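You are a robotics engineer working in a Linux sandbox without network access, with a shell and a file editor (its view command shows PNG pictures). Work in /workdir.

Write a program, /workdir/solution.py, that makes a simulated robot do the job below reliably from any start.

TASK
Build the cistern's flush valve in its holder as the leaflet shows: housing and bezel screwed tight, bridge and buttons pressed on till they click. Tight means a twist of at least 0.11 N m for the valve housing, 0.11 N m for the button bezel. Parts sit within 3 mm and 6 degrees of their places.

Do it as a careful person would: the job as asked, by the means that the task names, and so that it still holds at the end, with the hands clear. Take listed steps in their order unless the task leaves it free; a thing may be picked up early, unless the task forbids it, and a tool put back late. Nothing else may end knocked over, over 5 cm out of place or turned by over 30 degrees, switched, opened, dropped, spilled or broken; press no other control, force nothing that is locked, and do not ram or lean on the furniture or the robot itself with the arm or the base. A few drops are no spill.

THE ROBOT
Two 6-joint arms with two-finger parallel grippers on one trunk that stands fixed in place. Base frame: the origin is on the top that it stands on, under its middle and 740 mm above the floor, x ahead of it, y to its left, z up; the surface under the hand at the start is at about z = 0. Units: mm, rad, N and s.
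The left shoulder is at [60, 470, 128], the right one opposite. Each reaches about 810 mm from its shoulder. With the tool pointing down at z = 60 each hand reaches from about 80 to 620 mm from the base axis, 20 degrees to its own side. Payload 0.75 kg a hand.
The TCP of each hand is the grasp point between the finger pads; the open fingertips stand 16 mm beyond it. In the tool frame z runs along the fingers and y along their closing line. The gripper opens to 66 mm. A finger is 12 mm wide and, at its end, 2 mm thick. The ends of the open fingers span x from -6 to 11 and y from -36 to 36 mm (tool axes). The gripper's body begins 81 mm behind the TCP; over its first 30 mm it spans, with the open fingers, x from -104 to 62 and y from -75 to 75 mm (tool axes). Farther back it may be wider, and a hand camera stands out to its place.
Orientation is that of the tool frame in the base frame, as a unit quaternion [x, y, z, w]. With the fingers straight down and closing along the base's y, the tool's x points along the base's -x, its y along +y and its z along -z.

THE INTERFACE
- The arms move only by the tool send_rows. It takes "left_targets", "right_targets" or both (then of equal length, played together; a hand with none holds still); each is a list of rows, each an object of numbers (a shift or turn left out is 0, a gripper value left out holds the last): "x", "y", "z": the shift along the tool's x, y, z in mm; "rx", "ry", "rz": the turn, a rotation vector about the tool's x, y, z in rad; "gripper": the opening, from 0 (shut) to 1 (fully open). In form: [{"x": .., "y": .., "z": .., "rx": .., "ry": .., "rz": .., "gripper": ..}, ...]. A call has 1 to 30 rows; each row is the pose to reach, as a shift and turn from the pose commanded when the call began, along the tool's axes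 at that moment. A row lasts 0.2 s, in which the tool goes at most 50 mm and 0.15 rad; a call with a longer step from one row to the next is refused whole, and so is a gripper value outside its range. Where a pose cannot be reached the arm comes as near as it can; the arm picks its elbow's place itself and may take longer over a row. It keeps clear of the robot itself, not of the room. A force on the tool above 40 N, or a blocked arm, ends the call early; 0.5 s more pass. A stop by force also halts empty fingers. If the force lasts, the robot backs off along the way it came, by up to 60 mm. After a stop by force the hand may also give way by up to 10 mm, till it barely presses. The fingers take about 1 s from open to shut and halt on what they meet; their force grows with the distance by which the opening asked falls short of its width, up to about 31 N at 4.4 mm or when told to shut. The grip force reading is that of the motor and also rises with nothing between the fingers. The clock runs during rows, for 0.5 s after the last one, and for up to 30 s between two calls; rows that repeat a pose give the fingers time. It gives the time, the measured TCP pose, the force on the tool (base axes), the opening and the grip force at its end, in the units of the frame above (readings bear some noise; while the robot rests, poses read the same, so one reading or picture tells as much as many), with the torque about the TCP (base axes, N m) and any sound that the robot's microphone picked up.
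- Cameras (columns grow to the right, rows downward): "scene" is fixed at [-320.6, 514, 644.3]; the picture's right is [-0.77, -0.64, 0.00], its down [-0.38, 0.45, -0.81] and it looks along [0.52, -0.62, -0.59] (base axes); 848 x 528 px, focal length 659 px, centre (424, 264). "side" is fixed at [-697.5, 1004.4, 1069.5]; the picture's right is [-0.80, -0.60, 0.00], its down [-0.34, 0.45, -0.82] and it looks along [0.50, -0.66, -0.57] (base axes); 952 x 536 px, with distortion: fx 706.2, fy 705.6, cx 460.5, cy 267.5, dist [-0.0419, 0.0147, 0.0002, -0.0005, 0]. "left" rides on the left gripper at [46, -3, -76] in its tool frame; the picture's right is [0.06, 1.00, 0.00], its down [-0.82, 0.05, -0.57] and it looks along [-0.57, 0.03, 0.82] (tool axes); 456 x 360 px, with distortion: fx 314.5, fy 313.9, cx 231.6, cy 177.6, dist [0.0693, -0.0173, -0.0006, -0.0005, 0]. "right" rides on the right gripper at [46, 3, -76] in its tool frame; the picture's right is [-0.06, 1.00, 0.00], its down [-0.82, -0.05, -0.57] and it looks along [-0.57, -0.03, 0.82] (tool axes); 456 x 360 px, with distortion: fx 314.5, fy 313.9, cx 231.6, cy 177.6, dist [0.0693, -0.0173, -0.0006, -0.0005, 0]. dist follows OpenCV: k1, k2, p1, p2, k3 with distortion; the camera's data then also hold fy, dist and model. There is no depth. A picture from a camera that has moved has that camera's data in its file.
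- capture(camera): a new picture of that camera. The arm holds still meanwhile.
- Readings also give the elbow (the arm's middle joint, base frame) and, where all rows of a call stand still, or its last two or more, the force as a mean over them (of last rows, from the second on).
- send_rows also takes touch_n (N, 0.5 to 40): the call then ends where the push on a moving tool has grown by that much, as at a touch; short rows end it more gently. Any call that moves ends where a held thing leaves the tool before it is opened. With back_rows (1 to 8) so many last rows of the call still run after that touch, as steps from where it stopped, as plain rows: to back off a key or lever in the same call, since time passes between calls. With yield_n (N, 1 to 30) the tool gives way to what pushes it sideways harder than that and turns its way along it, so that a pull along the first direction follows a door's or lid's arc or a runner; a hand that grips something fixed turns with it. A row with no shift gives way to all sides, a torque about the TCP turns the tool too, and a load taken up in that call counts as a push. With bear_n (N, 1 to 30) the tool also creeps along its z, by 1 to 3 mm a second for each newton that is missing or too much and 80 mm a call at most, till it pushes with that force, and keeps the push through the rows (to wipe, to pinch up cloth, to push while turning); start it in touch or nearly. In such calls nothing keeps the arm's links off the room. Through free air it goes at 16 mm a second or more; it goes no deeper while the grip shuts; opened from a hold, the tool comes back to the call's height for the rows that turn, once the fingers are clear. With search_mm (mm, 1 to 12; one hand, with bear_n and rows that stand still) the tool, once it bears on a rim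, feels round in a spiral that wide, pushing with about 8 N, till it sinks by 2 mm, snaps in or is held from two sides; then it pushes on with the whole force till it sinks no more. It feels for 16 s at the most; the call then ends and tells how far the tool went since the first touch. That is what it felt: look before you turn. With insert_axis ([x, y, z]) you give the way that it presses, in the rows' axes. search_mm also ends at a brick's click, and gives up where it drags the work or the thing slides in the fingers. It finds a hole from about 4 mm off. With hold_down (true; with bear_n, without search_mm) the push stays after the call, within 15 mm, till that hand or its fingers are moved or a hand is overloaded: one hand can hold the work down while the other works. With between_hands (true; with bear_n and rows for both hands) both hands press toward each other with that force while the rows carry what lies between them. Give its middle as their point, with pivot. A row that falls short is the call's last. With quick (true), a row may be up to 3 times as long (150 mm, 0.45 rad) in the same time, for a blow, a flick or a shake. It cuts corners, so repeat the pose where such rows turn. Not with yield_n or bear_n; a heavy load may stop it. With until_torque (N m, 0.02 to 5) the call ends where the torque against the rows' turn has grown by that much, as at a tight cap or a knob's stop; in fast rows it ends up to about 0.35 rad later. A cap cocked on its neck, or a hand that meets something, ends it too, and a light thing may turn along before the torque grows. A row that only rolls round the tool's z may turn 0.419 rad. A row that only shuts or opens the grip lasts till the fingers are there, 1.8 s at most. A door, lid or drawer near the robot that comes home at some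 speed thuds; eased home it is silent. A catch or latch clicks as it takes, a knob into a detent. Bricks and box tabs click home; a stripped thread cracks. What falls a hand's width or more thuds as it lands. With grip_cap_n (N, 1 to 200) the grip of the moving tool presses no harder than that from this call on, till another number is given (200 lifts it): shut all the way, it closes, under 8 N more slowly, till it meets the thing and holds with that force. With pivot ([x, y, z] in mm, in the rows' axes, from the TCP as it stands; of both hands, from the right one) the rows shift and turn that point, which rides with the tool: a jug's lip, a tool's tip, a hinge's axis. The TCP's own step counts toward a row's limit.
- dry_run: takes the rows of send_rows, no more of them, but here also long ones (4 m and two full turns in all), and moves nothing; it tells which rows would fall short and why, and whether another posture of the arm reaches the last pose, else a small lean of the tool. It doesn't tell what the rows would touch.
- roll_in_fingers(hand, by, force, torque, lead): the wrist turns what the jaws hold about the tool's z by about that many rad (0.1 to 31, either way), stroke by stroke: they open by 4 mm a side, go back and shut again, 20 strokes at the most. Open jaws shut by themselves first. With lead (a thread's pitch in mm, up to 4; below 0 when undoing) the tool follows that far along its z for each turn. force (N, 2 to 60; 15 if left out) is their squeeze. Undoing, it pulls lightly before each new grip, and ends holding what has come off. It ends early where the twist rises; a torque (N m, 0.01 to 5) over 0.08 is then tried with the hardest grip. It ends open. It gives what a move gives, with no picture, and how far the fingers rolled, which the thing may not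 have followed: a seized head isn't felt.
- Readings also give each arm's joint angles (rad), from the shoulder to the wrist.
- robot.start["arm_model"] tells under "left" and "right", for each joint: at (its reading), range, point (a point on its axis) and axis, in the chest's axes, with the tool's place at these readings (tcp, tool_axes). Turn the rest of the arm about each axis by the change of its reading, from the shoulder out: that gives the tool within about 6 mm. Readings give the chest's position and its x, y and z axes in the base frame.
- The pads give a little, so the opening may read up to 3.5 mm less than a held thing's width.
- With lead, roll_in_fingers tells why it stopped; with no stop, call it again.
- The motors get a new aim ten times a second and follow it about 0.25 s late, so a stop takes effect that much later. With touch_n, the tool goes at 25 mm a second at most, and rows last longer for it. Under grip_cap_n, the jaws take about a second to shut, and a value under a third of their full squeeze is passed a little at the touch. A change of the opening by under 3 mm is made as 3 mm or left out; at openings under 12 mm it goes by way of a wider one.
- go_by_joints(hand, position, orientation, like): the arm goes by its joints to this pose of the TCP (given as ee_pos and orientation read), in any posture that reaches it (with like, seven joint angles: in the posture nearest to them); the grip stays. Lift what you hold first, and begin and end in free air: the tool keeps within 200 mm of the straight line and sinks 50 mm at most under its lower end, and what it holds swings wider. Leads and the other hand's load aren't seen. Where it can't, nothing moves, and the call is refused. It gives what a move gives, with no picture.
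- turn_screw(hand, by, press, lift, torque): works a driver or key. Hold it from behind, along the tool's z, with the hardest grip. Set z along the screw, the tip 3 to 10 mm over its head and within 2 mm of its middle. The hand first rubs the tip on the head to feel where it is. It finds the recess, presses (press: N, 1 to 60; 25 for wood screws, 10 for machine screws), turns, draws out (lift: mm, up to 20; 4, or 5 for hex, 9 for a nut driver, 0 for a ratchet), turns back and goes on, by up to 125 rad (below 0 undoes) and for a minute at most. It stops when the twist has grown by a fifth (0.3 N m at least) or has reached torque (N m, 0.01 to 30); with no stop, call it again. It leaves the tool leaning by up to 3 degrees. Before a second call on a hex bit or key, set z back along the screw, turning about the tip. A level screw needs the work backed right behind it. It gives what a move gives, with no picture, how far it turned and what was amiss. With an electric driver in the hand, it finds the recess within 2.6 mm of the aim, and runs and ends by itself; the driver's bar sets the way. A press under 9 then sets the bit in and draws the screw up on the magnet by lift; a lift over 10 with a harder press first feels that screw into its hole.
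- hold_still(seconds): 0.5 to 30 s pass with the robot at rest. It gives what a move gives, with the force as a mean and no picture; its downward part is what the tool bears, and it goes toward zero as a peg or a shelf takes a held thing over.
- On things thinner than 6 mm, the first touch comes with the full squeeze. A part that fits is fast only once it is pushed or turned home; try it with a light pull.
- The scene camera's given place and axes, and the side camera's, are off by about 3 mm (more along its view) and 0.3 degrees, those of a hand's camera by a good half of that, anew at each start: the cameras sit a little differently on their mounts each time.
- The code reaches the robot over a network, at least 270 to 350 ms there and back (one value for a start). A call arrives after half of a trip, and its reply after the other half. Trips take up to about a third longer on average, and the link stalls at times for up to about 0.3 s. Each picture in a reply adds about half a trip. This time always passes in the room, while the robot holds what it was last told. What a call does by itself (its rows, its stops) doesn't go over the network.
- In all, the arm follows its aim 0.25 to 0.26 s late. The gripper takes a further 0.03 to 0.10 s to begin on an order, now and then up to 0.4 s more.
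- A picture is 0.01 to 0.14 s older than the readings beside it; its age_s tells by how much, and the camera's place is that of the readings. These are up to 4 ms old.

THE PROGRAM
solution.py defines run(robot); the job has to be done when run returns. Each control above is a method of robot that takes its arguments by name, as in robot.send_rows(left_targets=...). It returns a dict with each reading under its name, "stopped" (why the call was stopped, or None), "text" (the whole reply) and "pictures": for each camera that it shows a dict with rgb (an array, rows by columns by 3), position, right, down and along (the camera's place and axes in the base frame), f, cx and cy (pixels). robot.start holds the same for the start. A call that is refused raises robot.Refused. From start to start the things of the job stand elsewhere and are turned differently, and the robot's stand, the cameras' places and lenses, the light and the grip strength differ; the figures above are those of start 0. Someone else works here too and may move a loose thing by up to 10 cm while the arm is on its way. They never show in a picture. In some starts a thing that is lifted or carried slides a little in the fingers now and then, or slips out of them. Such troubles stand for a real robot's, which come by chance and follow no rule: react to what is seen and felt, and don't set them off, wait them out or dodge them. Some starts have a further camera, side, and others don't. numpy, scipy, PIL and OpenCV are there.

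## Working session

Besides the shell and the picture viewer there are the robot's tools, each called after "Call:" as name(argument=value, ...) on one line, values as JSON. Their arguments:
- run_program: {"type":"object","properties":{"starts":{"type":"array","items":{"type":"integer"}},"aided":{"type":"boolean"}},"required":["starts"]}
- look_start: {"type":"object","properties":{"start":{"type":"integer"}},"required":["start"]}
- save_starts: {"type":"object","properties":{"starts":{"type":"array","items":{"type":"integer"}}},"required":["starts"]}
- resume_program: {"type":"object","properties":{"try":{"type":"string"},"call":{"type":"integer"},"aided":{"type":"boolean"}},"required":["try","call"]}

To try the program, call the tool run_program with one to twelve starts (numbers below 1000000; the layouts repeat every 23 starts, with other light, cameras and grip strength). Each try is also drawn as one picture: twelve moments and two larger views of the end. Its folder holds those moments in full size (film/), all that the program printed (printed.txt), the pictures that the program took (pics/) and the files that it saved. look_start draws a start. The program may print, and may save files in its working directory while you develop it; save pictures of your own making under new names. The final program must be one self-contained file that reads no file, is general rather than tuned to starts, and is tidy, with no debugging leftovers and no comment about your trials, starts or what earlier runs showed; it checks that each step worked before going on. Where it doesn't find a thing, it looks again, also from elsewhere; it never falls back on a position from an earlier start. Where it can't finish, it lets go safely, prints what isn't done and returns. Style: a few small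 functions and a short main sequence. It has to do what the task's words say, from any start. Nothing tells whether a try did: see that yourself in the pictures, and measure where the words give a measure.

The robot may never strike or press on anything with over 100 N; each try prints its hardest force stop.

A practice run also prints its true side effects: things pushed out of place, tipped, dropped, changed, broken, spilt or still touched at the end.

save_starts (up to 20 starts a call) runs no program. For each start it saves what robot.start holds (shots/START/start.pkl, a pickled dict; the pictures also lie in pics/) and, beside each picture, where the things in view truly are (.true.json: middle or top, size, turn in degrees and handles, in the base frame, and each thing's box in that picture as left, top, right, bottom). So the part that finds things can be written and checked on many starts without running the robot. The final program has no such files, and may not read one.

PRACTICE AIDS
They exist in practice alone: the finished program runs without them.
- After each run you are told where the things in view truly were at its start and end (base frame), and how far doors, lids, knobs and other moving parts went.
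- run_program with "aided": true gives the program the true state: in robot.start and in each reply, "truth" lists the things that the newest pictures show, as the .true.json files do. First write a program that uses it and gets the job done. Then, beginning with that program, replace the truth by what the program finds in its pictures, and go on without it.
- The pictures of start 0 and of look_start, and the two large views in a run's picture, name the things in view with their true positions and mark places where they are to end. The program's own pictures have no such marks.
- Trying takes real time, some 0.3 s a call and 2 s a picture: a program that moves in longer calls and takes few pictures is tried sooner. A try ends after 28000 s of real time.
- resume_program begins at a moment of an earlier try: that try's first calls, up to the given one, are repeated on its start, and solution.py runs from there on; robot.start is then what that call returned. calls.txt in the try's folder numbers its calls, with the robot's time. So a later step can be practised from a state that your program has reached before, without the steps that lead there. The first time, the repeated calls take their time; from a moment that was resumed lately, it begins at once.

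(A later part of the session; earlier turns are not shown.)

Call:
run_program(starts=[265,266,267,268,269,270,271,272,273,274,275,276])

```text
start 265: the program ran to its end; ended at 1433 s after 1047 calls; force stops 0; side effects: none; picture: runs/051_start265/film.png
truly, at the start (base frame, mm): rubber seal middle [40.0, 101.0, 9.0], turned -68.0 degrees; valve piston middle [68.0, 187.0, 44.0], turned -112.0 degrees; overflow tube middle [170.0, -192.0, 63.0], turned -90.0 degrees; float middle [158.0, 291.0, 18.0], turned -56.0 degrees; stop collar middle [259.0, 321.0, 7.0], turned -96.0 degrees; push rod middle [170.0, -102.0, 30.0], turned -90.0 degrees; push rod middle [170.0, -142.0, 30.0], turned -90.0 degrees; valve housing middle [-16.0, 307.0, 55.0], turned -83.0 degrees; valve bridge middle [-5.0, -137.0, 17.0], turned -72.0 degrees; button bezel middle [139.0, -301.0, 22.0], turned -57.0 degrees; large flush button middle [33.0, -265.0, 11.0], turned -90.0 degrees; small flush button middle [61.0, -325.0, 11.0], turned -83.0 degrees; leaflet middle [362.0, 42.0, 133.0], turned -83.0 degrees; valve outlet middle [130.0, 45.0, 81.0], turned -90.0 degrees
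truly, at the end (base frame, mm): rubber seal middle [131.0, 51.0, 47.0], turned 37.0 degrees; valve piston middle [131.0, 50.0, 100.0], turned -100.0 degrees; overflow tube middle [128.0, -3.0, 93.0], turned -78.0 degrees; float middle [134.0, 102.0, 96.0], turned -91.0 degrees; stop collar middle [134.0, 102.0, 121.0], turned -85.0 degrees; push rod middle [132.0, 61.0, 174.0], turned -80.0 degrees; push rod middle [130.0, 40.0, 174.0], turned -80.0 degrees; valve housing middle [131.0, 50.0, 93.0], turned -42.0 degrees; valve bridge middle [131.0, 46.0, 157.0], turned -94.0 degrees; button bezel middle [131.0, 50.0, 184.0], turned -31.0 degrees; large flush button middle [130.0, 41.0, 207.0], turned -94.0 degrees; small flush button middle [132.0, 63.0, 207.0], turned -94.0 degrees; valve outlet middle [131.0, 45.0, 81.0], turned -93.0 degrees; leaflet middle [362.0, 42.0, 133.0], turned -83.0 degrees
Fitting the small button: the small button does not sit in its place.
The flush valve is built.

start 266: the program ran to its end; ended at 1291 s after 1009 calls; force stops 0; side effects: none; picture: runs/051_start266/film.png
truly, at the start (base frame, mm): rubber seal middle [175.0, 146.0, 9.0], turned -79.0 degrees; valve piston middle [100.0, 181.0, 44.0], turned -91.0 degrees; overflow tube middle [170.0, -242.0, 63.0], turned -90.0 degrees; float middle [305.0, 212.0, 18.0], turned -73.0 degrees; stop collar middle [272.0, 328.0, 7.0], turned -88.0 degrees; push rod middle [170.0, -152.0, 30.0], turned -90.0 degrees; push rod middle [170.0, -192.0, 30.0], turned -90.0 degrees; valve housing middle [40.0, 315.0, 55.0], turned -80.0 degrees; valve bridge middle [-6.0, -159.0, 17.0], turned -85.0 degrees; button bezel middle [216.0, -362.0, 22.0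], turned -118.0 degrees; large flush button middle [86.0, -173.0, 11.0], turned -90.0 degrees; small flush button middle [100.0, -339.0, 11.0], turned -75.0 degrees; leaflet middle [386.0, -121.0, 133.0], turned -95.0 degrees; valve outlet middle [130.0, -6.0, 81.0], turned -90.0 degrees
truly, at the end (base frame, mm): rubber seal middle [131.0, 0.0, 47.0], turned -86.0 degrees; valve piston middle [131.0, 0.0, 100.0], turned -94.0 degrees; overflow tube middle [127.0, -54.0, 93.0], turned -64.0 degrees; float middle [134.0, 51.0, 96.0], turned -154.0 degrees; stop collar middle [134.0, 51.0, 121.0], turned -91.0 degrees; push rod middle [132.0, 10.0, 174.0], turned -94.0 degrees; push rod middle [130.0, -11.0, 174.0], turned -60.0 degrees; valve housing middle [131.0, -1.0, 93.0], turned -47.0 degrees; valve bridge middle [130.0, -5.0, 157.0], turned -94.0 degrees; button bezel middle [131.0, -1.0, 184.0], turned -85.0 degrees; large flush button middle [130.0, -10.0, 207.0], turned -94.0 degrees; small flush button middle [132.0, 12.0, 207.0], turned -92.0 degrees; leaflet middle [386.0, -121.0, 133.0], turned -95.0 degrees; valve outlet middle [130.0, -6.0, 81.0], turned -93.0 degrees
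The flush valve is built.

start 267: the program ran to its end; ended at 1162 s after 708 calls; force stops 0; side effects: none; picture: runs/051_start267/film.png
truly, at the start (base frame, mm): rubber seal middle [143.0, 100.0, 9.0], turned -66.0 degrees; valve piston middle [-13.0, 90.0, 44.0], turned -65.0 degrees; overflow tube middle [170.0, -292.0, 63.0], turned -90.0 degrees; float middle [227.0, 128.0, 18.0], turned -101.0 degrees; stop collar middle [242.0, 269.0, 7.0], turned -81.0 degrees; push rod middle [170.0, -202.0, 30.0], turned -90.0 degrees; push rod middle [170.0, -242.0, 30.0], turned -90.0 degrees; valve housing middle [75.0, 198.0, 55.0], turned -119.0 degrees; valve bridge middle [28.0, -175.0, 17.0], turned -97.0 degrees; button bezel middle [229.0, -371.0, 22.0], turned -66.0 degrees; large flush button middle [-15.0, -286.0, 11.0], turned -106.0 degrees; small flush button middle [78.0, -309.0, 11.0], turned -91.0 degrees; valve outlet middle [130.0, -56.0, 81.0], turned -90.0 degrees; leaflet middle [429.0, 7.0, 133.0], turned -79.0 degrees
truly, at the end (base frame, mm): rubber seal middle [131.0, -50.0, 47.0], turned -71.0 degrees; valve piston middle [131.0, -50.0, 100.0], turned 80.0 degrees; overflow tube middle [128.0, -104.0, 93.0], turned -64.0 degrees; float middle [134.0, 1.0, 96.0], turned -119.0 degrees; stop collar middle [134.0, 1.0, 121.0], turned -86.0 degrees; push rod middle [130.0, -60.0, 174.0], turned -82.0 degrees; push rod middle [132.0, -40.0, 174.0], turned -82.0 degrees; valve housing middle [131.0, -50.0, 93.0], turned -115.0 degrees; valve bridge middle [131.0, -55.0, 157.0], turned -94.0 degrees; button bezel middle [131.0, -50.0, 184.0], turned -9.0 degrees; large flush button middle [130.0, -60.0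, 207.0], turned -96.0 degrees; small flush button middle [132.0, -38.0, 207.0], turned -94.0 degrees; valve outlet middle [131.0, -56.0, 81.0], turned -93.0 degrees
The flush valve is built.

start 268: the program ran to its end; ended at 1379 s after 1218 calls; force stops 0; side effects: none; picture: runs/051_start268/film.png
truly, at the start (base frame, mm): rubber seal middle [73.0, 148.0, 9.0], turned -102.0 degrees; valve piston middle [-29.0, 114.0, 44.0], turned -79.0 degrees; overflow tube middle [170.0, -242.0, 63.0], turned -90.0 degrees; float middle [233.0, 233.0, 18.0], turned -58.0 degrees; stop collar middle [119.0, 227.0, 7.0], turned -71.0 degrees; push rod middle [170.0, -152.0, 30.0], turned -90.0 degrees; push rod middle [170.0, -192.0, 30.0], turned -90.0 degrees; valve housing middle [-15.0, 222.0, 55.0], turned -93.0 degrees; valve bridge middle [-16.0, -137.0, 17.0], turned -82.0 degrees; button bezel middle [249.0, -301.0, 22.0], turned -90.0 degrees; large flush button middle [58.0, -284.0, 11.0], turned -64.0 degrees; small flush button middle [17.0, -351.0, 11.0], turned -106.0 degrees; leaflet middle [435.0, -104.0, 133.0], turned -82.0 degrees; valve outlet middle [130.0, -6.0, 81.0], turned -90.0 degrees
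truly, at the end (base frame, mm): rubber seal middle [130.0, 2.0, 47.0], turned -75.0 degrees; valve piston middle [130.0, 1.0, 100.0], turned -108.0 degrees; overflow tube middle [130.0, -52.0, 93.0], turned -59.0 degrees; float middle [129.0, 53.0, 96.0], turned -101.0 degrees; stop collar middle [129.0, 53.0, 121.0], turned -69.0 degrees; push rod middle [130.0, 11.0, 174.0], turned -79.0 degrees; push rod middle [130.0, -9.0, 174.0], turned -79.0 degrees; valve housing middle [130.0, 1.0, 93.0], turned -56.0 degrees; valve bridge middle [130.0, -3.0, 157.0], turned -90.0 degrees; button bezel middle [130.0, 1.0, 184.0], turned -22.0 degrees; large flush button middle [130.0, -8.0, 207.0], turned -90.0 degrees; small flush button middle [130.0, 13.0, 207.0], turned -92.0 degrees; leaflet middle [435.0, -104.0, 133.0], turned -82.0 degrees; valve outlet middle [130.0, -4.0, 81.0], turned -89.0 degrees
The flush valve is built.

start 269: the program ran to its end; ended at 1229 s after 819 calls; force stops 0; side effects: none; picture: runs/051_start269/film.png
truly, at the start (base frame, mm): rubber seal middle [121.0, 172.0, 9.0], turned -98.0 degrees; valve piston middle [-22.0, 130.0, 44.0], turned -64.0 degrees; overflow tube middle [170.0, -242.0, 63.0], turned -90.0 degrees; float middle [201.0, 210.0, 18.0], turned -114.0 degrees; stop collar middle [35.0, 210.0, 7.0], turned -92.0 degrees; push rod middle [170.0, -152.0, 30.0], turned -90.0 degrees; push rod middle [170.0, -192.0, 30.0], turned -90.0 degrees; valve housing middle [52.0, 274.0, 55.0], turned -113.0 degrees; valve bridge middle [-16.0, -178.0, 17.0], turned -76.0 degrees; button bezel middle [186.0, -363.0, 22.0], turned -52.0 degrees; large flush button middle [85.0, -249.0, 11.0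], turned -76.0 degrees; small flush button middle [20.0, -318.0, 11.0], turned -108.0 degrees; leaflet middle [390.0, 71.0, 133.0], turned -99.0 degrees; valve outlet middle [130.0, -6.0, 81.0], turned -90.0 degrees
truly, at the end (base frame, mm): rubber seal middle [131.0, 0.0, 47.0], turned -97.0 degrees; valve piston middle [131.0, 0.0, 100.0], turned -81.0 degrees; overflow tube middle [130.0, -54.0, 93.0], turned -62.0 degrees; float middle [132.0, 52.0, 96.0], turned -132.0 degrees; stop collar middle [132.0, 52.0, 121.0], turned -92.0 degrees; push rod middle [131.0, 10.0, 174.0], turned -90.0 degrees; push rod middle [131.0, -10.0, 174.0], turned -58.0 degrees; valve housing middle [131.0, 0.0, 93.0], turned -95.0 degrees; valve bridge middle [131.0, -5.0, 157.0], turned -92.0 degrees; button bezel middle [131.0, 0.0, 184.0], turned -14.0 degrees; large flush button middle [131.0, -9.0, 207.0], turned -94.0 degrees; small flush button middle [132.0, 12.0, 207.0], turned -94.0 degrees; leaflet middle [390.0, 71.0, 133.0], turned -99.0 degrees; valve outlet middle [131.0, -6.0, 81.0], turned -91.0 degrees
Fitting the float: the float is not where it was.
The flush valve is built.

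start 270: the program ran to its end; ended at 1571 s after 1693 calls; force stops 0; side effects: none; picture: runs/051_start270/film.png
truly, at the start (base frame, mm): rubber seal middle [142.0, 172.0, 9.0], turned -80.0 degrees; valve piston middle [64.0, 118.0, 44.0], turned -67.0 degrees; overflow tube middle [170.0, -242.0, 63.0], turned -90.0 degrees; float middle [52.0, 276.0, 18.0], turned -55.0 degrees; stop collar middle [180.0, 297.0, 7.0], turned -62.0 degrees; push rod middle [170.0, -152.0, 30.0], turned -90.0 degrees; push rod middle [170.0, -192.0, 30.0], turned -90.0 degrees; valve housing middle [-27.0, 268.0, 55.0], turned -62.0 degrees; valve bridge middle [-15.0, -172.0, 17.0], turned -74.0 degrees; button bezel middle [238.0, -367.0, 22.0], turned -89.0 degrees; large flush button middle [-41.0, -275.0, 11.0], turned -80.0 degrees; small flush button middle [82.0, -333.0, 11.0], turned -117.0 degrees; leaflet middle [444.0, 90.0, 133.0], turned -89.0 degrees; valve outlet middle [130.0, -5.0, 81.0], turned -90.0 degrees
truly, at the end (base frame, mm): rubber seal middle [130.0, -1.0, 47.0], turned -71.0 degrees; valve piston middle [131.0, -1.0, 100.0], turned -55.0 degrees; overflow tube middle [127.0, -54.0, 93.0], turned -64.0 degrees; float middle [134.0, 50.0, 96.0], turned -76.0 degrees; stop collar middle [134.0, 51.0, 121.0], turned -83.0 degrees; push rod middle [131.0, 9.0, 174.0], turned -82.0 degrees; push rod middle [130.0, -11.0, 174.0], turned -60.0 degrees; valve housing middle [131.0, -1.0, 93.0], turned -13.0 degrees; valve bridge middle [130.0, -6.0, 157.0], turned -94.0 degrees; button bezel middle [131.0, -1.0, 184.0], turned -12.0 degrees; large flush button middle [130.0, -10.0, 207.0], turned -94.0 degrees; small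 flush button middle [131.0, 11.0, 207.0], turned -94.0 degrees; leaflet middle [444.0, 90.0, 133.0], turned -89.0 degrees; valve outlet middle [130.0, -7.0, 81.0], turned -93.0 degrees
Fitting the small button: the small button is not where it was.
Fitting the small button: the small button is not where it was.
The flush valve is built.

start 271: the program ran to its end; ended at 1211 s after 1008 calls; force stops 0; side effects: none; picture: runs/051_start271/film.png
truly, at the start (base frame, mm): rubber seal middle [118.0, 160.0, 9.0], turned -54.0 degrees; valve piston middle [20.0, 117.0, 44.0], turned -88.0 degrees; overflow tube middle [170.0, -242.0, 63.0], turned -90.0 degrees; float middle [200.0, 179.0, 18.0], turned -103.0 degrees; stop collar middle [154.0, 269.0, 7.0], turned -51.0 degrees; push rod middle [170.0, -152.0, 30.0], turned -90.0 degrees; push rod middle [170.0, -192.0, 30.0], turned -90.0 degrees; valve housing middle [61.0, 276.0, 55.0], turned -105.0 degrees; valve bridge middle [50.0, -159.0, 17.0], turned -70.0 degrees; button bezel middle [284.0, -323.0, 22.0], turned -120.0 degrees; large flush button middle [72.0, -304.0, 11.0], turned -103.0 degrees; small flush button middle [154.0, -332.0, 11.0], turned -80.0 degrees; leaflet middle [390.0, 16.0, 133.0], turned -78.0 degrees; valve outlet middle [130.0, -6.0, 81.0], turned -90.0 degrees
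truly, at the end (base frame, mm): rubber seal middle [130.0, -1.0, 47.0], turned 4.0 degrees; valve piston middle [130.0, -1.0, 100.0], turned -106.0 degrees; overflow tube middle [127.0, -55.0, 93.0], turned -62.0 degrees; float middle [134.0, 51.0, 96.0], turned -115.0 degrees; stop collar middle [133.0, 51.0, 121.0], turned -69.0 degrees; push rod middle [130.0, -11.0, 174.0], turned -60.0 degrees; push rod middle [131.0, 9.0, 174.0], turned -96.0 degrees; valve housing middle [130.0, -1.0, 93.0], turned -106.0 degrees; valve bridge middle [130.0, -6.0, 157.0], turned -92.0 degrees; button bezel middle [130.0, -1.0, 184.0], turned -60.0 degrees; large flush button middle [130.0, -10.0, 207.0], turned -94.0 degrees; small flush button middle [131.0, 11.0, 207.0], turned -93.0 degrees; valve outlet middle [130.0, -7.0, 81.0], turned -93.0 degrees; leaflet middle [390.0, 16.0, 133.0], turned -78.0 degrees
The flush valve is built.

start 272: the program ran to its end; ended at 1328 s after 1016 calls; force stops 1, the hardest at 40 N; side effects: none; picture: runs/051_start272/film.png
truly, at the start (base frame, mm): rubber seal middle [128.0, 124.0, 9.0], turned -77.0 degrees; valve piston middle [-25.0, 141.0, 44.0], turned -66.0 degrees; overflow tube middle [170.0, -242.0, 63.0], turned -90.0 degrees; float middle [165.0, 186.0, 18.0], turned -95.0 degrees; stop collar middle [81.0, 349.0, 7.0], turned -103.0 degrees; push rod middle [170.0, -152.0, 30.0], turned -90.0 degrees; push rod middle [170.0, -192.0, 30.0], turned -90.0 degrees; valve housing middle [57.0, 254.0, 55.0], turned -102.0 degrees; valve bridge middle [-5.0, -132.0, 17.0], turned -66.0 degrees; button bezel middle [151.0, -353.0, 22.0], turned -57.0 degrees; large flush button middle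 [57.0, -271.0, 11.0], turned -99.0 degrees; small flush button middle [4.0, -337.0, 11.0], turned -124.0 degrees; leaflet middle [388.0, 98.0, 133.0], turned -104.0 degrees; valve outlet middle [130.0, -6.0, 81.0], turned -90.0 degrees
truly, at the end (base frame, mm): rubber seal middle [131.0, 0.0, 47.0], turned -91.0 degrees; valve piston middle [131.0, -1.0, 100.0], turned -8.0 degrees; overflow tube middle [128.0, -54.0, 93.0], turned -64.0 degrees; float middle [134.0, 51.0, 96.0], turned -113.0 degrees; stop collar middle [134.0, 51.0, 121.0], turned -113.0 degrees; push rod middle [131.0, 9.0, 174.0], turned -105.0 degrees; push rod middle [130.0, -11.0, 174.0], turned -60.0 degrees; valve housing middle [131.0, -1.0, 93.0], turned -84.0 degrees; valve bridge middle [131.0, -5.0, 157.0], turned -94.0 degrees; button bezel middle [131.0, -1.0, 184.0], turned -23.0 degrees; large flush button middle [130.0, -10.0, 207.0], turned -94.0 degrees; small flush button middle [132.0, 11.0, 207.0], turned -95.0 degrees; leaflet middle [388.0, 98.0, 133.0], turned -104.0 degrees; valve outlet middle [131.0, -6.0, 81.0], turned -93.0 degrees
The flush valve is built.

start 273: the program ran to its end; ended at 1137 s after 747 calls; force stops 0; side effects: none; picture: runs/051_start273/film.png
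truly, at the start (base frame, mm): rubber seal middle [171.0, 60.0, 9.0], turned -115.0 degrees; valve piston middle [52.0, 96.0, 44.0], turned -101.0 degrees; overflow tube middle [170.0, -292.0, 63.0], turned -90.0 degrees; float middle [123.0, 157.0, 18.0], turned -104.0 degrees; stop collar middle [110.0, 318.0, 7.0], turned -98.0 degrees; push rod middle [170.0, -202.0, 30.0], turned -90.0 degrees; push rod middle [170.0, -242.0, 30.0], turned -90.0 degrees; valve housing middle [23.0, 262.0, 55.0], turned -111.0 degrees; valve bridge middle [9.0, -145.0, 17.0], turned -69.0 degrees; button bezel middle [227.0, -412.0, 22.0], turned -101.0 degrees; large flush button middle [89.0, -266.0, 11.0], turned -99.0 degrees; small flush button middle [83.0, -315.0, 11.0], turned -121.0 degrees
truly, at the end (base frame, mm): rubber seal middle [131.0, -50.0, 47.0], turned -87.0 degrees; valve piston middle [131.0, -51.0, 100.0], turned -89.0 degrees; overflow tube middle [128.0, -104.0, 93.0], turned -63.0 degrees; float middle [134.0, 1.0, 96.0], turned -120.0 degrees; stop collar middle [134.0, 1.0, 121.0], turned -102.0 degrees; push rod middle [131.0, -61.0, 174.0], turned -59.0 degrees; push rod middle [132.0, -41.0, 174.0], turned -82.0 degrees; valve housing middle [131.0, -51.0, 93.0], turned -85.0 degrees; valve bridge middle [131.0, -55.0, 157.0], turned -93.0 degrees; button bezel middle [131.0, -51.0, 184.0], turned -54.0 degrees; large flush button middle [131.0, -60.0, 207.0], turned -96.0 degrees; small flush button middle [132.0, -38.0, 207.0], turned -94.0 degrees; valve outlet middle [131.0, -56.0, 81.0], turned -93.0 degrees
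The flush valve is built.

start 274: the program ran to its end; ended at 1296 s after 1317 calls; force stops 0; side effects: none; picture: runs/051_start274/film.png
truly, at the start (base frame, mm): rubber seal middle [88.0, 199.0, 9.0], turned -113.0 degrees; valve piston middle [-26.0, 121.0, 44.0], turned -102.0 degrees; overflow tube middle [170.0, -192.0, 63.0], turned -90.0 degrees; float middle [156.0, 187.0, 18.0], turned -87.0 degrees; stop collar middle [26.0, 333.0, 7.0], turned -112.0 degrees; push rod middle [170.0, -102.0, 30.0], turned -90.0 degrees; push rod middle [170.0, -142.0, 30.0], turned -90.0 degrees; valve housing middle [88.0, 317.0, 55.0], turned -97.0 degrees; valve bridge middle [69.0, -133.0, 17.0], turned -94.0 degrees; button bezel middle [139.0, -295.0, 22.0], turned -97.0 degrees; large flush button middle [-35.0, -176.0, 11.0], turned -51.0 degrees; small flush button middle [-30.0, -339.0, 11.0], turned -117.0 degrees; leaflet middle [374.0, -22.0, 133.0], turned -80.0 degrees; valve outlet middle [130.0, 44.0, 81.0], turned -90.0 degrees
truly, at the end (base frame, mm): rubber seal middle [131.0, 50.0, 47.0], turned -85.0 degrees; valve piston middle [131.0, 49.0, 100.0], turned -45.0 degrees; overflow tube middle [127.0, -4.0, 93.0], turned -63.0 degrees; float middle [133.0, 101.0, 96.0], turned -118.0 degrees; stop collar middle [133.0, 101.0, 121.0], turned -100.0 degrees; push rod middle [130.0, 39.0, 174.0], turned -83.0 degrees; push rod middle [131.0, 60.0, 174.0], turned -81.0 degrees; valve housing middle [131.0, 50.0, 93.0], turned -108.0 degrees; valve bridge middle [130.0, 45.0, 157.0], turned -94.0 degrees; button bezel middle [130.0, 50.0, 184.0], turned -94.0 degrees; large flush button middle [131.0, 41.0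, 207.0], turned -92.0 degrees; small flush button middle [131.0, 62.0, 207.0], turned -91.0 degrees; valve outlet middle [130.0, 44.0, 81.0], turned -93.0 degrees; leaflet middle [374.0, -22.0, 133.0], turned -80.0 degrees
The flush valve is built.

start 275: the program ran to its end; ended at 1115 s after 759 calls; force stops 0; side effects: none; picture: runs/051_start275/film.png
truly, at the start (base frame, mm): rubber seal middle [113.0, 165.0, 9.0], turned -119.0 degrees; valve piston middle [-8.0, 166.0, 44.0], turned -113.0 degrees; overflow tube middle [170.0, -242.0, 63.0], turned -90.0 degrees; float middle [184.0, 149.0, 18.0], turned -70.0 degrees; stop collar middle [152.0, 354.0, 7.0], turned -99.0 degrees; push rod middle [170.0, -152.0, 30.0], turned -90.0 degrees; push rod middle [170.0, -192.0, 30.0], turned -90.0 degrees; valve housing middle [66.0, 326.0, 55.0], turned -126.0 degrees; valve bridge middle [47.0, -191.0, 17.0], turned -83.0 degrees; button bezel middle [238.0, -303.0, 22.0], turned -94.0 degrees; large flush button middle [54.0, -309.0, 11.0], turned -75.0 degrees; small flush button middle [-40.0, -309.0, 11.0], turned -135.0 degrees; leaflet middle [349.0, 138.0, 133.0], turned -81.0 degrees; valve outlet middle [130.0, -6.0, 81.0], turned -90.0 degrees
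truly, at the end (base frame, mm): rubber seal middle [131.0, 0.0, 47.0], turned -80.0 degrees; valve piston middle [131.0, -1.0, 100.0], turned -101.0 degrees; overflow tube middle [129.0, -55.0, 93.0], turned -63.0 degrees; float middle [134.0, 51.0, 96.0], turned -88.0 degrees; stop collar middle [134.0, 51.0, 121.0], turned -114.0 degrees; push rod middle [131.0, -10.0, 174.0], turned -82.0 degrees; push rod middle [132.0, 9.0, 174.0], turned -82.0 degrees; valve housing middle [131.0, -1.0, 93.0], turned -123.0 degrees; valve bridge middle [131.0, -5.0, 157.0], turned -93.0 degrees; button bezel middle [131.0, -1.0, 184.0], turned -79.0 degrees; large flush button middle [130.0, -10.0, 207.0], turned -94.0 degrees; small flush button middle [132.0, 11.0, 207.0], turned -96.0 degrees; leaflet middle [349.0, 138.0, 133.0], turned -81.0 degrees; valve outlet middle [131.0, -6.0, 81.0], turned -93.0 degrees
Fitting the collar: the collar is not where it was.
The flush valve is built.

start 276: the program ran to its end; ended at 2265 s after 2857 calls; force stops 0; side effects: none; picture: runs/051_start276/film.png
truly, at the start (base frame, mm): rubber seal middle [89.0, 183.0, 9.0], turned -86.0 degrees; valve piston middle [-16.0, 140.0, 44.0], turned -103.0 degrees; overflow tube middle [170.0, -242.0, 63.0], turned -90.0 degrees; float middle [198.0, 109.0, 18.0], turned -89.0 degrees; stop collar middle [167.0, 282.0, 7.0], turned -62.0 degrees; push rod middle [170.0, -152.0, 30.0], turned -90.0 degrees; push rod middle [170.0, -192.0, 30.0], turned -90.0 degrees; valve housing middle [76.0, 263.0, 55.0], turned -92.0 degrees; valve bridge middle [71.0, -193.0, 17.0], turned -82.0 degrees; button bezel middle [244.0, -350.0, 22.0], turned -86.0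 degrees; large flush button middle [-42.0, -236.0, 11.0], turned -56.0 degrees; small flush button middle [163.0, -386.0, 11.0], turned -129.0 degrees; leaflet middle [451.0, 127.0, 133.0], turned -74.0 degrees; valve outlet middle [130.0, -5.0, 81.0], turned -90.0 degrees
truly, at the end (base frame, mm): rubber seal middle [131.0, 0.0, 47.0], turned -36.0 degrees; valve piston middle [131.0, -1.0, 100.0], turned -54.0 degrees; overflow tube middle [128.0, -54.0, 93.0], turned -64.0 degrees; float middle [134.0, 51.0, 96.0], turned -108.0 degrees; stop collar middle [134.0, 51.0, 121.0], turned -95.0 degrees; push rod middle [130.0, -11.0, 174.0], turned -83.0 degrees; push rod middle [132.0, 9.0, 174.0], turned -83.0 degrees; valve housing middle [131.0, -1.0, 93.0], turned -95.0 degrees; valve bridge middle [131.0, -5.0, 157.0], turned -94.0 degrees; button bezel middle [131.0, -1.0, 184.0], turned -27.0 degrees; large flush button middle [-42.0, -236.0, 11.0], turned -56.0 degrees; small flush button middle [150.0, -403.0, 11.0], turned -135.0 degrees; leaflet middle [451.0, 127.0, 133.0], turned -74.0 degrees; valve outlet middle [131.0, -6.0, 81.0], turned -94.0 degrees
Fitting the small button: the fingers have missed the small button.
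Fitting the small button: the small button is not where it was.
Fitting the small button: the fingers have missed the small button.
Fitting the small button: the small button is not where it was.
Fitting the small button: no hand can get at the small button.
Fitting the small button: no hand can get at the small button.
Not done: small button, large button.
```

View /workdir/runs/051_start276/film.png

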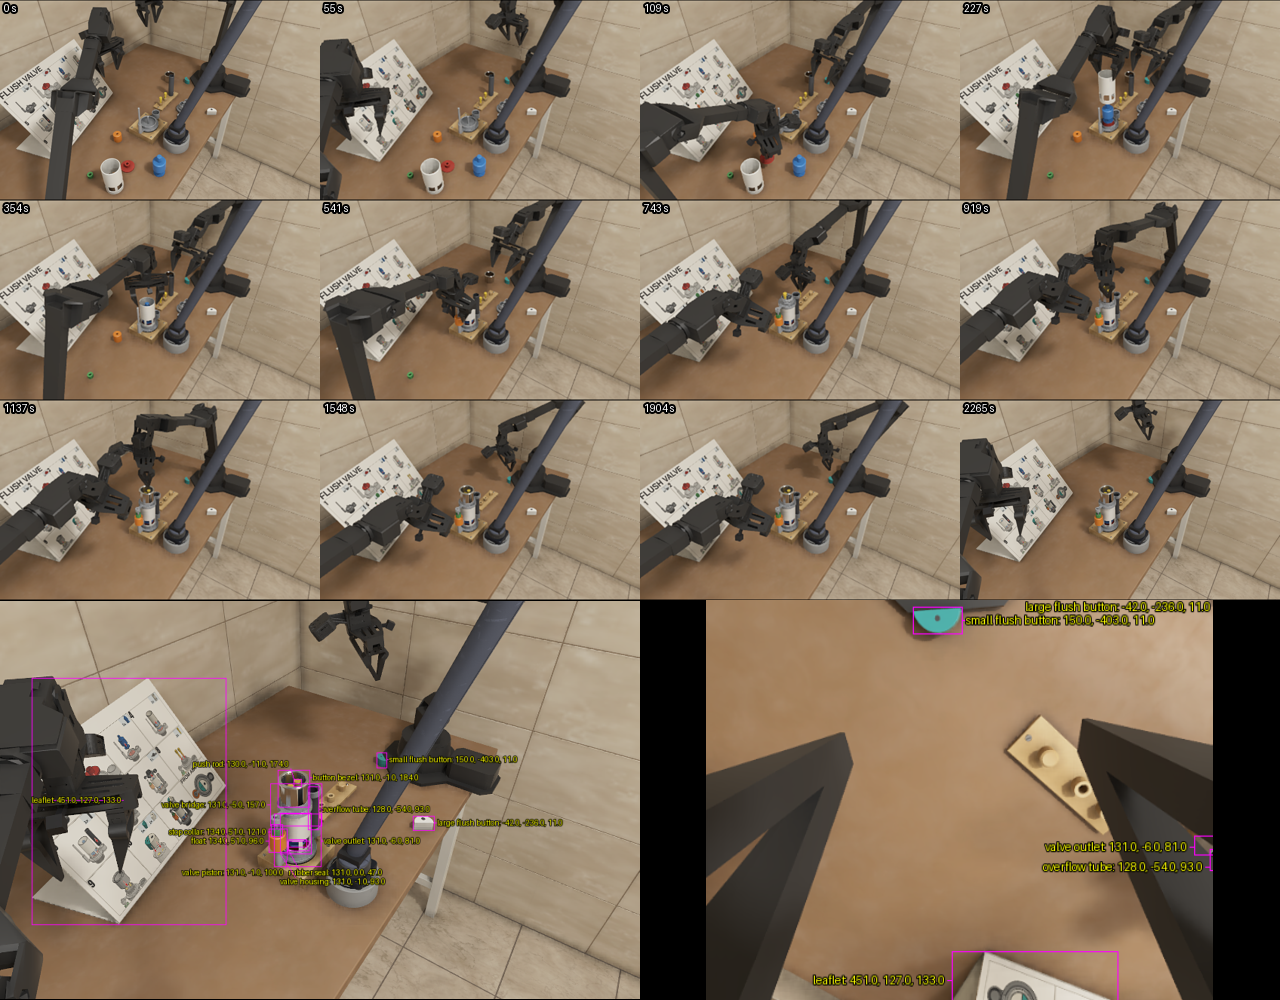

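```bash
cd /workdir && ls runs/051_start276 && ls runs/051_start276/pics | wc -l && ls runs/051_start276/pics | tail -30 && wc -l runs/051_start276/calls.txt && ls dev dev/src && wc -l dev/src/*.py && cat dev/mk.sh dev/full.sh
```

```text
calls.txt
film
film.png
pics
printed.txt
solution.py
330
554_left.json
554_left.png
555_right.json
555_right.png
566_left.json
566_left.png
581_left.json
581_left.png
588_left.json
588_left.png
596_left.json
596_left.png
606_left.json
606_left.png
613_left.json
613_left.png
621_left.json
621_left.png
631_left.json
631_left.png
643_left.json
643_left.png
651_left.json
651_left.png
665_left.json
665_left.png
667_left.json
667_left.png
668_right.json
668_right.png
2857 runs/051_start276/calls.txt
dev:
__pycache__
an1.py
an2.py
an3.py
an4.py
ba.py
col.pkl
col.py
common.py
dbg.py
e1.py
e2.py
e3.py
e4.py
e5.py
e6.py
ed.py
ev.sh
f1.py
f1.txt
f2.txt
f3.py
fe.sh
feas.py
final_036.py
final_046.py
final_050.py
fing.py
full.sh
guard.pkl
guard.py
guard2.py
guard3.py
guard4.py
keep.py
kin.py
kp
lg.sh
m.png
m2.png
masks.pkl
mk.sh
models.py
o1.pkl
o1.txt
o2.pkl
o2.txt
off1.py
off2.py
ov.py
p.out
par.json
part.sh
pick.py
res.sh
sc.sh
sc.txt
sc2.txt
sc_old.txt
seg.sh
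sm.sh
sol.py
src
src_027
src_029
src_033
src_034pre
src_035
src_039
src_040
src_046
src_048
src_049
src_old
sv
t1.py
t10.py
t11.py
t12.py
t13.py
t14.py
t15.py
t16.py
t17.py
t18.py
t19.py
t2.py
t20.py
t21.py
t22.py
t23.py
t24.py
t25.py
t3.py
t4.py
t5.py
t6.py
t7.py
t8.py
t9.py
vis.py
wrap.py
x1.sh
xlib.py
xtop.py

dev/src:
a_geo.py
b_view.py
c_filter.py
d_arm.py
e_world.py
f_plan.py
g_steps.py
  190 dev/src/a_geo.py
  137 dev/src/b_view.py
   99 dev/src/c_filter.py
  155 dev/src/d_arm.py
  253 dev/src/e_world.py
   97 dev/src/f_plan.py
  525 dev/src/g_steps.py
 1456 total
#!/bin/sh
cd /workdir/dev && cat src/*.py > sol.py
#!/bin/sh
cat > /workdir/solution.py <<F
import sys; sys.path.insert(0,'/workdir/dev')
import wrap, sol
def run(robot):
    wrap.main(robot, sol.run)
F
```

```bash
cd /workdir && cat dev/src/a_geo.py dev/src/d_arm.py
```

```text
"""Builds the cistern's flush valve in its holder, in the leaflet's order.

Every part is a small model of rings and boxes. The hand cameras fit these models to the edges
that they see, and one Kalman filter turns the fits into the places of the parts and the errors
of both arms. One hand sets a part while the other watches it. Units: mm, rad, N, N m.
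"""
import collections
import contextlib
import dataclasses
import functools
import itertools

import cv2
import numpy as np
from scipy.linalg import block_diag
from scipy.spatial.transform import Rotation

DEG = np.pi / 180


# ---------------------------------------------------------------- poses

def pose(x=0, y=0, z=0, rx=0, ry=0, rz=0):
    T = np.eye(4)
    T[:3, :3] = cv2.Rodrigues(np.array([rx, ry, rz], float))[0]
    T[:3, 3] = x, y, z
    return T


def twist(T):
    return np.r_[T[:3, 3], Rotation.from_matrix(T[:3, :3]).as_rotvec()]


inv = np.linalg.inv


def carry(T, points):
    return np.asarray(points) @ T[:3, :3].T + T[:3, 3]


def adjoint(T):
    R = T[:3, :3]
    return np.block([[R, np.cross(T[:3, 3], R.T).T], [0 * R, R]])


def upright(T):
    return T[2, 2] > .8


def norm(vectors):
    return np.sqrt(np.einsum('...i,...i', vectors, vectors))


def top(scored):
    return max(scored, key=lambda each: each[0])


def spread(*mm_and_degrees):
    """The covariance of a pose with these six standard deviations."""
    return np.diag(np.square(np.multiply(mm_and_degrees, [1, 1, 1, DEG, DEG, DEG])))


# ---------------------------------------------------------------- shapes

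X, Y, RADIUS, BORE, FOOT, TOP, BEVEL, X0, X1, HALF_Y = range(10)


def ring(radius, foot, top, bore=0, x=0, y=0, bevel=0, xs=(-999, 999), half_y=999):
    """An upright, perhaps hollow cylinder, cut to a range of x and y about its axis."""
    return [x, y, radius, bore, foot, top, bevel, *xs, half_y]


def box(x0, x1, y0, y1, foot, top):
    dx, dy = abs(x1 - x0) / 2, abs(y1 - y0) / 2
    return ring(1.02 * np.hypot(dx, dy), foot, top, 0, (x0 + x1) / 2, (y0 + y1) / 2, 0, (-dx, dx), dy)


def rim(solid, angles, radius, z):
    x = solid[X] + np.clip(radius * np.cos(angles), solid[X0], solid[X1])
    y = solid[Y] + np.clip(radius * np.sin(angles), -solid[HALF_Y], solid[HALF_Y])
    return np.stack(np.broadcast_arrays(x, y, z), -1).reshape(-1, 3)


def around(radius, step):
    count = max(12, int(2 * np.pi * radius / step))
    return (np.arange(count) + .5) * 2 * np.pi / count


def skin(shape, step=6):
    """Points all over the sides of a shape."""
    return np.vstack([rim(s, around(s[RADIUS], step), s[RADIUS],
                          np.linspace(s[FOOT], s[TOP], 2 + int((s[TOP] - s[FOOT]) / step))[:, None]) for s in shape])


def distance(shape, points):
    """How near the points come to a shape, its bores taken as filled."""
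    x, y, z = points[:, :1] - shape[:, X], points[:, 1:2] - shape[:, Y], points[:, 2:]
    dx = np.maximum(np.maximum(shape[:, X0] - x, x - shape[:, X1]), 0)
    side = np.maximum(np.hypot(x, y) - shape[:, RADIUS], np.hypot(dx, np.maximum(abs(y) - shape[:, HALF_Y], 0)))
    return np.hypot(side, np.maximum(np.maximum(shape[:, FOOT] - z, z - shape[:, TOP]), 0)).min(initial=999)


def edges(shape, eye, step):
    """Points and tangents along the rims and the outline of a shape as seen from the eye."""
    points, tangents = [], []
    for s in shape:
        for radius, bevel in [(s[RADIUS], s[BEVEL]), (s[BORE], 0)][:1 + (s[BORE] > 0)]:
            a = around(radius, step)
            along = rim(s, a + .01, radius, 0) - rim(s, a - .01, radius, 0)
            real = norm(along) > 1e-6
            sight = eye - rim(s, a, radius, s[TOP] - bevel)
            outward = np.cross(sight, along)[:, 2] / (norm(along) + 1e-9)
            outline, cut = real & ((bevel == 0) | (outward < 0)), bevel * (outward + sight[:, 2] < 0)
            points.append(rim(s, a, radius - cut, s[TOP] - bevel + cut)[outline])
            tangents.append(along[outline])
            if s[TOP] - s[FOOT] > 1:
                points.append(rim(s, a, radius, s[FOOT])[real])
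                tangents.append(along[real])
        a = around(1, .025)
        flat = rim(s, a, s[RADIUS], eye[2]) - eye
        bearing = np.arctan2(np.cross(flat.mean(0), flat)[:, 2], flat @ flat.mean(0))
        heights = np.arange(s[FOOT] + step / 2, s[TOP] - s[BEVEL] - step / 3, step)
        points.append(rim(s, a[[bearing.argmin(), bearing.argmax()]], s[RADIUS], heights[:, None]))
        tangents.append(np.tile([0, 0, 1.], (2 * len(heights), 1)))
    tangents = np.vstack(tangents)
    return np.vstack(points), tangents / norm(tangents)[:, None]


def hidden(shape, points, eye, grow):
    """Which of the points a shape, grown by some millimetres, hides from the eye."""
    ray = (eye - points)[:, None] + 1e-9
    start = points[:, None] - shape[:, [X, Y, X]] * [1, 1, 0]
    low = np.c_[shape[:, X0], -shape[:, HALF_Y], shape[:, FOOT]] - grow
    high = np.c_[shape[:, X1], shape[:, HALF_Y], shape[:, TOP] - shape[:, BEVEL] * (grow < 0)] + grow
    ends = np.sort([(low - start) / ray, (high - start) / ray], axis=0)
    a, b, c = ((u[..., :2] * v[..., :2]).sum(2) for u, v in ((ray, ray), (ray, start), (start, start)))
    root = np.sqrt(np.maximum(b * b - a * (c - (shape[:, RADIUS] + grow) ** 2), 0))
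    enter = np.maximum(ends[0].max(2).clip(0), (-b - root) / a)
    leave = np.minimum(ends[1].min(2).clip(None, 1), (root - b) / a)
    widest = np.maximum((a * enter + 2 * b) * enter, (a * leave + 2 * b) * leave) + c
    bore = (shape[:, BORE] - grow) * (shape[:, BORE] > 0)
    return ((leave > enter) & (widest > bore ** 2) & (high[:, 2] > low[:, 2])).any(1)


def hand_shape(width):
    """The gripper in its tool frame: tapering fingers, rail, wrist and two camera blocks."""
    cuts = (0, 7, 15, 25, 37, 52, 70, 92)
    fingers = [box(max(-2 - .33 * b, -28), min(9 + .27 * b, 30), side * width / 2,
                   side * (width / 2 + min(1.5 + .44 * b, 27)), TIP - b, TIP - a)
               for a, b in zip(cuts, cuts[1:]) for side in (-1, 1)]
    return np.array(fingers + [box(-22, 22, -75, 75, -112, -75), box(-38, 32, -32, 32, -225, -80),
                               box(20, 62, -14, 14, -100, -74), box(-106, -35, -23, 23, -140, -81)])


def finger_corners(width, side):
    """The corners of a finger's outline as its own hand's camera sees it."""
    corners = np.array([[-25.1, 6.5, -50], [-1.5, 0, 15.9], [8.7, .2, 16.2], [17.4, 22.6, -30]])
    return (corners + [0, width / 2, 0]) * [1, side, 1]


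TIP, OPEN = 16, 66
TIPS, PADS = np.array([0, 0, TIP]), pose(2.5, 0, TIP - 4)
ROD = [ring(3.95, 0, 32.9), ring(6.45, 32.9, 43.5)]
SHAPES = {name: np.array(solids, float) for name, solids in {
    'holder': [box(-56, 56, -56, 56, 0, 27.5)] + [ring(3.3, 27.5, 28, x=x, y=y) for x in (-46, 46) for y in (-46, 46)],
    'outlet': [ring(39.5, 27.5, 31.9), ring(41, 31.9, 37.6), ring(32.9, 37.6, 48.9, 29.2),
               ring(3.85, 37.6, 78, bevel=2), ring(16.05, 32, 57.1, 12.6, x=54), ring(15, 34.5, 35, x=54),
               ring(7, 32, 78, x=-52, bevel=1), ring(3.5, 78, 158.7, x=-52, bevel=2)],
    'seal': [ring(24.5, 0, 3.1), ring(8.8, 3.1, 17.1, 4.05)],
    'piston': [ring(20, 0, 2.8), ring(9.35, 2.8, 25.2), ring(21.75, 25.2, 63.6, bevel=2.7),
               ring(7.5, 63.6, 87.2, bevel=1.2)],
    'housing': [ring(29.2, 0, 13.9, 26.3), ring(29.1, 39.4, 109, 26.3)],
    'tube': [ring(12.25, 0, 109.6, 9.8)],
    'float': [ring(15.7, 1.2, 34.6, 3.6)],
    'collar': [ring(9.7, .3, 13.4, 3.6)],
    'bridge': [ring(32.5, 0, 11.6), ring(24.85, 11.6, 21.8), ring(20.7, 21.8, 33.4, 17.8),
               ring(7.6, 19.8, 33.3, 4, x=10), ring(7.6, 19.8, 33.3, 4, x=-10),
               ring(16.4, .7, 11.6, 13.2, x=54), ring(9, .2, 11.7, 3.6, x=-52)],
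    'first rod': ROD,
    'second rod': ROD,
    'bezel': [ring(24.8, 0, 42.6, 21.7), ring(27.8, 42.1, 43.1, 21.7)],
    'large button': [ring(20.8, 0, 21.5, xs=(-2.6, 999)), ring(4.4, 21.5, 21.6, x=10)],
    'small button': [ring(20.7, 0, 21.1, xs=(-999, -3.4), half_y=20.4), ring(2.1, 21.1, 21.2, x=-10)],
}.items()}
# Pictures are balanced on the table's colour. Of the coloured parts: the range of hue and the least chroma.
TABLE_COLOUR = .17, .27
HUES = {'seal': (18, 44, .42), 'float': (52, 73, .47), 'first rod': (75, 100, .3), 'second rod': (75, 100, .3),
        'collar': (112, 182, .18), 'small button': (186, 220, .18), 'piston': (220, 256, .18)}


STIFFNESS = np.array([200, 160, 130, 35, 65, 15])
FRICTION = np.array([[-.25, -2.5, -1.25, -.11, -.23, -.04], [.25, 1.1, 1, .11, .23, .04]])
ELBOW_ROOM = 660  # to either side of the holder, as a wall may stand at the table's end
FULL_GRIP = 200
ROW_KEYS = 'x', 'y', 'z', 'rx', 'ry', 'rz'
SHAKE = spread(.25, .25, .25, .08, .08, .08)


class Trouble(Exception):
    """A step has not worked."""


class Arm:
    """One arm: where it truly is, and moves that allow for the friction in its soft joints."""

    def __init__(self, robot, belief, side):
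        model, chest = robot.start['arm_model'][side], pose(*np.round(robot.start['chest position']))
        self.robot, self.side, self.shoulder = robot, side, chest @ pose(*model['point'][1])
        tool = chest @ pose(*model['tcp'], *Rotation.from_matrix(np.transpose(model['tool_axes'])).as_rotvec())
        self.mount = inv(tool) @ camera_pose(robot.start['pictures'][side])
        self.base = Link(belief, self.shoulder, spread(4, 4, 4, .4, .4, .4))
        self.joints = Joints(belief, None, np.diag(np.repeat([.4 * DEG, 2.5 * DEG], 3) ** 2), self.base)
        self.tool = Link(belief, pose(), SHAKE, self.joints)
        self.camera = Link(belief, self.mount, spread(1.5, 2.5, 2.5, .17, .17, .17), self.tool)
        self.load, self.clicked, self.halts, self.sliding, self.cast = None, False, 0, np.zeros(6), np.zeros(2)
        self.holder_y, self.answers = 0, {}
        self.read(robot.start)

    def read(self, reply):
        self.reply, self.width = reply, reply[self.side + '_width']
        turn = Rotation.from_quat(reply[self.side + '_orientation']).as_rotvec()
        self.joints.read = angles(inv(self.shoulder) @ pose(*reply[self.side + '_ee_pos'], *turn))
        self.clicked |= any(sound in str(reply.get('heard')) for sound in ('snap', 'click'))
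        self.halts += "robot's body" in reply.get('text', '')
        frames = chain(self.joints.read)
        wrench = np.r_[np.divide(reply[self.side + '_ft_force'], 1000), reply[self.side + '_moment']]
        self.torque = -wrench @ joint_twists(frames, frames[4][:3, 3])
        self.levers, band = joint_twists(frames, carry(frames[-1], TIPS))[:3] / 1000, FRICTION[1] - FRICTION[0] + .1
        self.push = ((self.torque - FRICTION[1]) / np.maximum(-self.levers[2], .2))[1:3].max()
        self.aside = np.linalg.lstsq((self.levers / band).T, (FRICTION.mean(0) - self.torque) / band)[0][:2]

    def has_lost_load(self):
        return self.load and self.width < self.load.width - 8

    def solve(self, T):
        """The joint readings at which the tool is truly at T."""
        return angles(inv(self.base.T) @ T) - self.joints.offset

    def tool_at(self, q):
        return self.base.T @ chain(q + self.joints.offset)[-1]

    def reaches(self, T):
        q = self.solve(T)
        return ((LOW < q) & (q < HIGH)).all() and self.elbow_room(q) > 0

    def elbow_room(self, q):
        elbow_y = self.shoulder[1, 3] + UPPER_ARM * np.sin(q[0]) * np.sin(q[1] + ELBOW_BEND)
        return ELBOW_ROOM - abs(elbow_y - self.holder_y)

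    def may_descend(self, T, width, margin):
        """The robot keeps the hand off its own base; asks it whether the hand may come down to T."""
        T, question = pose(*-margin * self.outward(T)) @ T, (T.tobytes(), width, margin)
        if norm((T - self.shoulder)[:2, 3]) < 250 and question not in self.answers:
            if abs(self.width - width) > 3:
                self.grip(width)
            way = [*np.linspace(self.joints.read, self.solve(pose(z=100) @ T), 5)[1:], self.solve(T)]
            self.answers[question] = 'short' not in self.call(self.robot.dry_run, way - self.joints.read)['text']
        return self.answers.get(question, True)

    def outward(self, T):
        out = (T - self.shoulder)[:3, 3] * [1, 1, 0]
        return out / norm(out)

    def polar(self, bearing, reach, z, tilt):
        """A tool pose in the arm's plane; bearing and outward tilt are in degrees."""
        x, y = self.shoulder[:2, 3]
        return pose(x, y, z, rz=-np.sign(y) * bearing * DEG) @ pose(reach, ry=np.pi - tilt * DEG)

    def call(self, control, changes, width=None, **options):
        """Calls a control with rows that change the joints' aim by these amounts."""
        aim = self.joints.read + self.torque / STIFFNESS
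        origin = inv(chain(aim)[-1])
        rows = [dict(zip(ROW_KEYS, twist(origin @ chain(aim + change)[-1]).tolist())) for change in changes]
        if width is not None:
            rows[0]['gripper'] = float(np.clip(width / OPEN, 0, 1))
        try:
            return control(**{self.side + '_targets': rows}, **options)
        except self.robot.Refused as refusal:
            raise Trouble(f'the {self.side} arm refuses: {refusal}') from refusal

    def send(self, changes, width=None, **options):
        self.read(self.call(self.robot.send_rows, changes, width, **options))
        self.tool.put(pose(), SHAKE, self.joints)
        if self.has_lost_load():
            raise Trouble(f'the {self.load.name} has slipped out of the fingers')

    def follow(self, path, **options):
        """Goes through these joint readings, leading each joint by what its friction holds back."""
        for first in range(0, len(path), 30):
            way, torque, changes = [self.joints.read, *path[first:first + 30]], self.torque, []
            low = np.where(self.sliding < -.3 * DEG, torque, np.minimum(FRICTION[0], torque))
            high = np.where(self.sliding > .3 * DEG, torque, np.maximum(FRICTION[1], torque))
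            for last, q in itertools.pairwise(way):
                torque = np.clip(torque + 4 * STIFFNESS * (q - last), low, high)
                changes.append(q - way[0] + (torque - self.torque) / STIFFNESS)
            self.send(changes, **options)
            self.sliding = self.joints.read - way[-4:][0]
            if self.reply['stopped']:
                raise Trouble(f"the {self.side} arm was stopped: {self.reply['stopped']}")

    def line(self, goal, step=12):
        """Goes straight to a tool pose; where it is pushed sideways, it gives way instead."""
        start, here = self.tool_at(self.joints.read), self.tool.place
        if norm(self.aside) > 4.5 + max(self.push, 0) / 8:
            goal = pose(*self.aside / 2, goal[2, 3] - here[2, 3]) @ here
        way = twist(inv(here) @ goal)
        count = int(3 + norm(way[:3]) / step + norm(way[3:]) / .1)
        self.follow([self.solve(start @ pose(*way * (i + 1) / count)) for i in range(count)])

    def strain(self, torque):
        """Brings the joints of an arm that bears on something to about these torques."""
        change = .55 * (torque - self.torque) / STIFFNESS
        self.send([change / 2, change, change])

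    def bear(self, down, sideways=(0, 0)):
        """Presses with these forces at the fingertips."""
        self.strain(FRICTION[1] * [0, 1, 1, 0, 0, 0] + [*sideways, -down] @ self.levers)

    def ease(self):
        """Takes back what the arm pushes with, so that it does not spring when it lets go."""
        for _ in range(3):
            self.strain(np.clip(self.torque, *FRICTION / 2))
            if self.push < 1 and norm(self.aside) < 2 and abs(self.torque[5]) < .12:
                return

    def roll(self, angle, step=.13, **options):
        """Rolls the wrist; gives the twist that it then exerts."""
        rows = np.linspace(0, [0, 0, 0, 0, 0, angle], 2 + int(abs(angle) / step))
        self.send([*rows[1:], rows[-1]], **options)
        return self.torque[5]

    def grip(self, width, force=FULL_GRIP):
        self.send([np.zeros(6)] * 3, width, grip_cap_n=force)


def joint_path(corners):
    """Row-sized steps along straight lines between sets of joint angles."""
    path = []
    for a, b in itertools.pairwise(corners):
        way = [joint_twists(frames, frames[-1][:3, 3]) @ (b - a) for frames in map(chain, (a, (a + b) / 2, b))]
        count = int(.99 + max(max(norm(w[:3]) / 25, norm(w[3:]) / .11) for w in way))
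        path += list(np.linspace(a, b, count + 1)[1:])
    return path + [corners[-1]]
```

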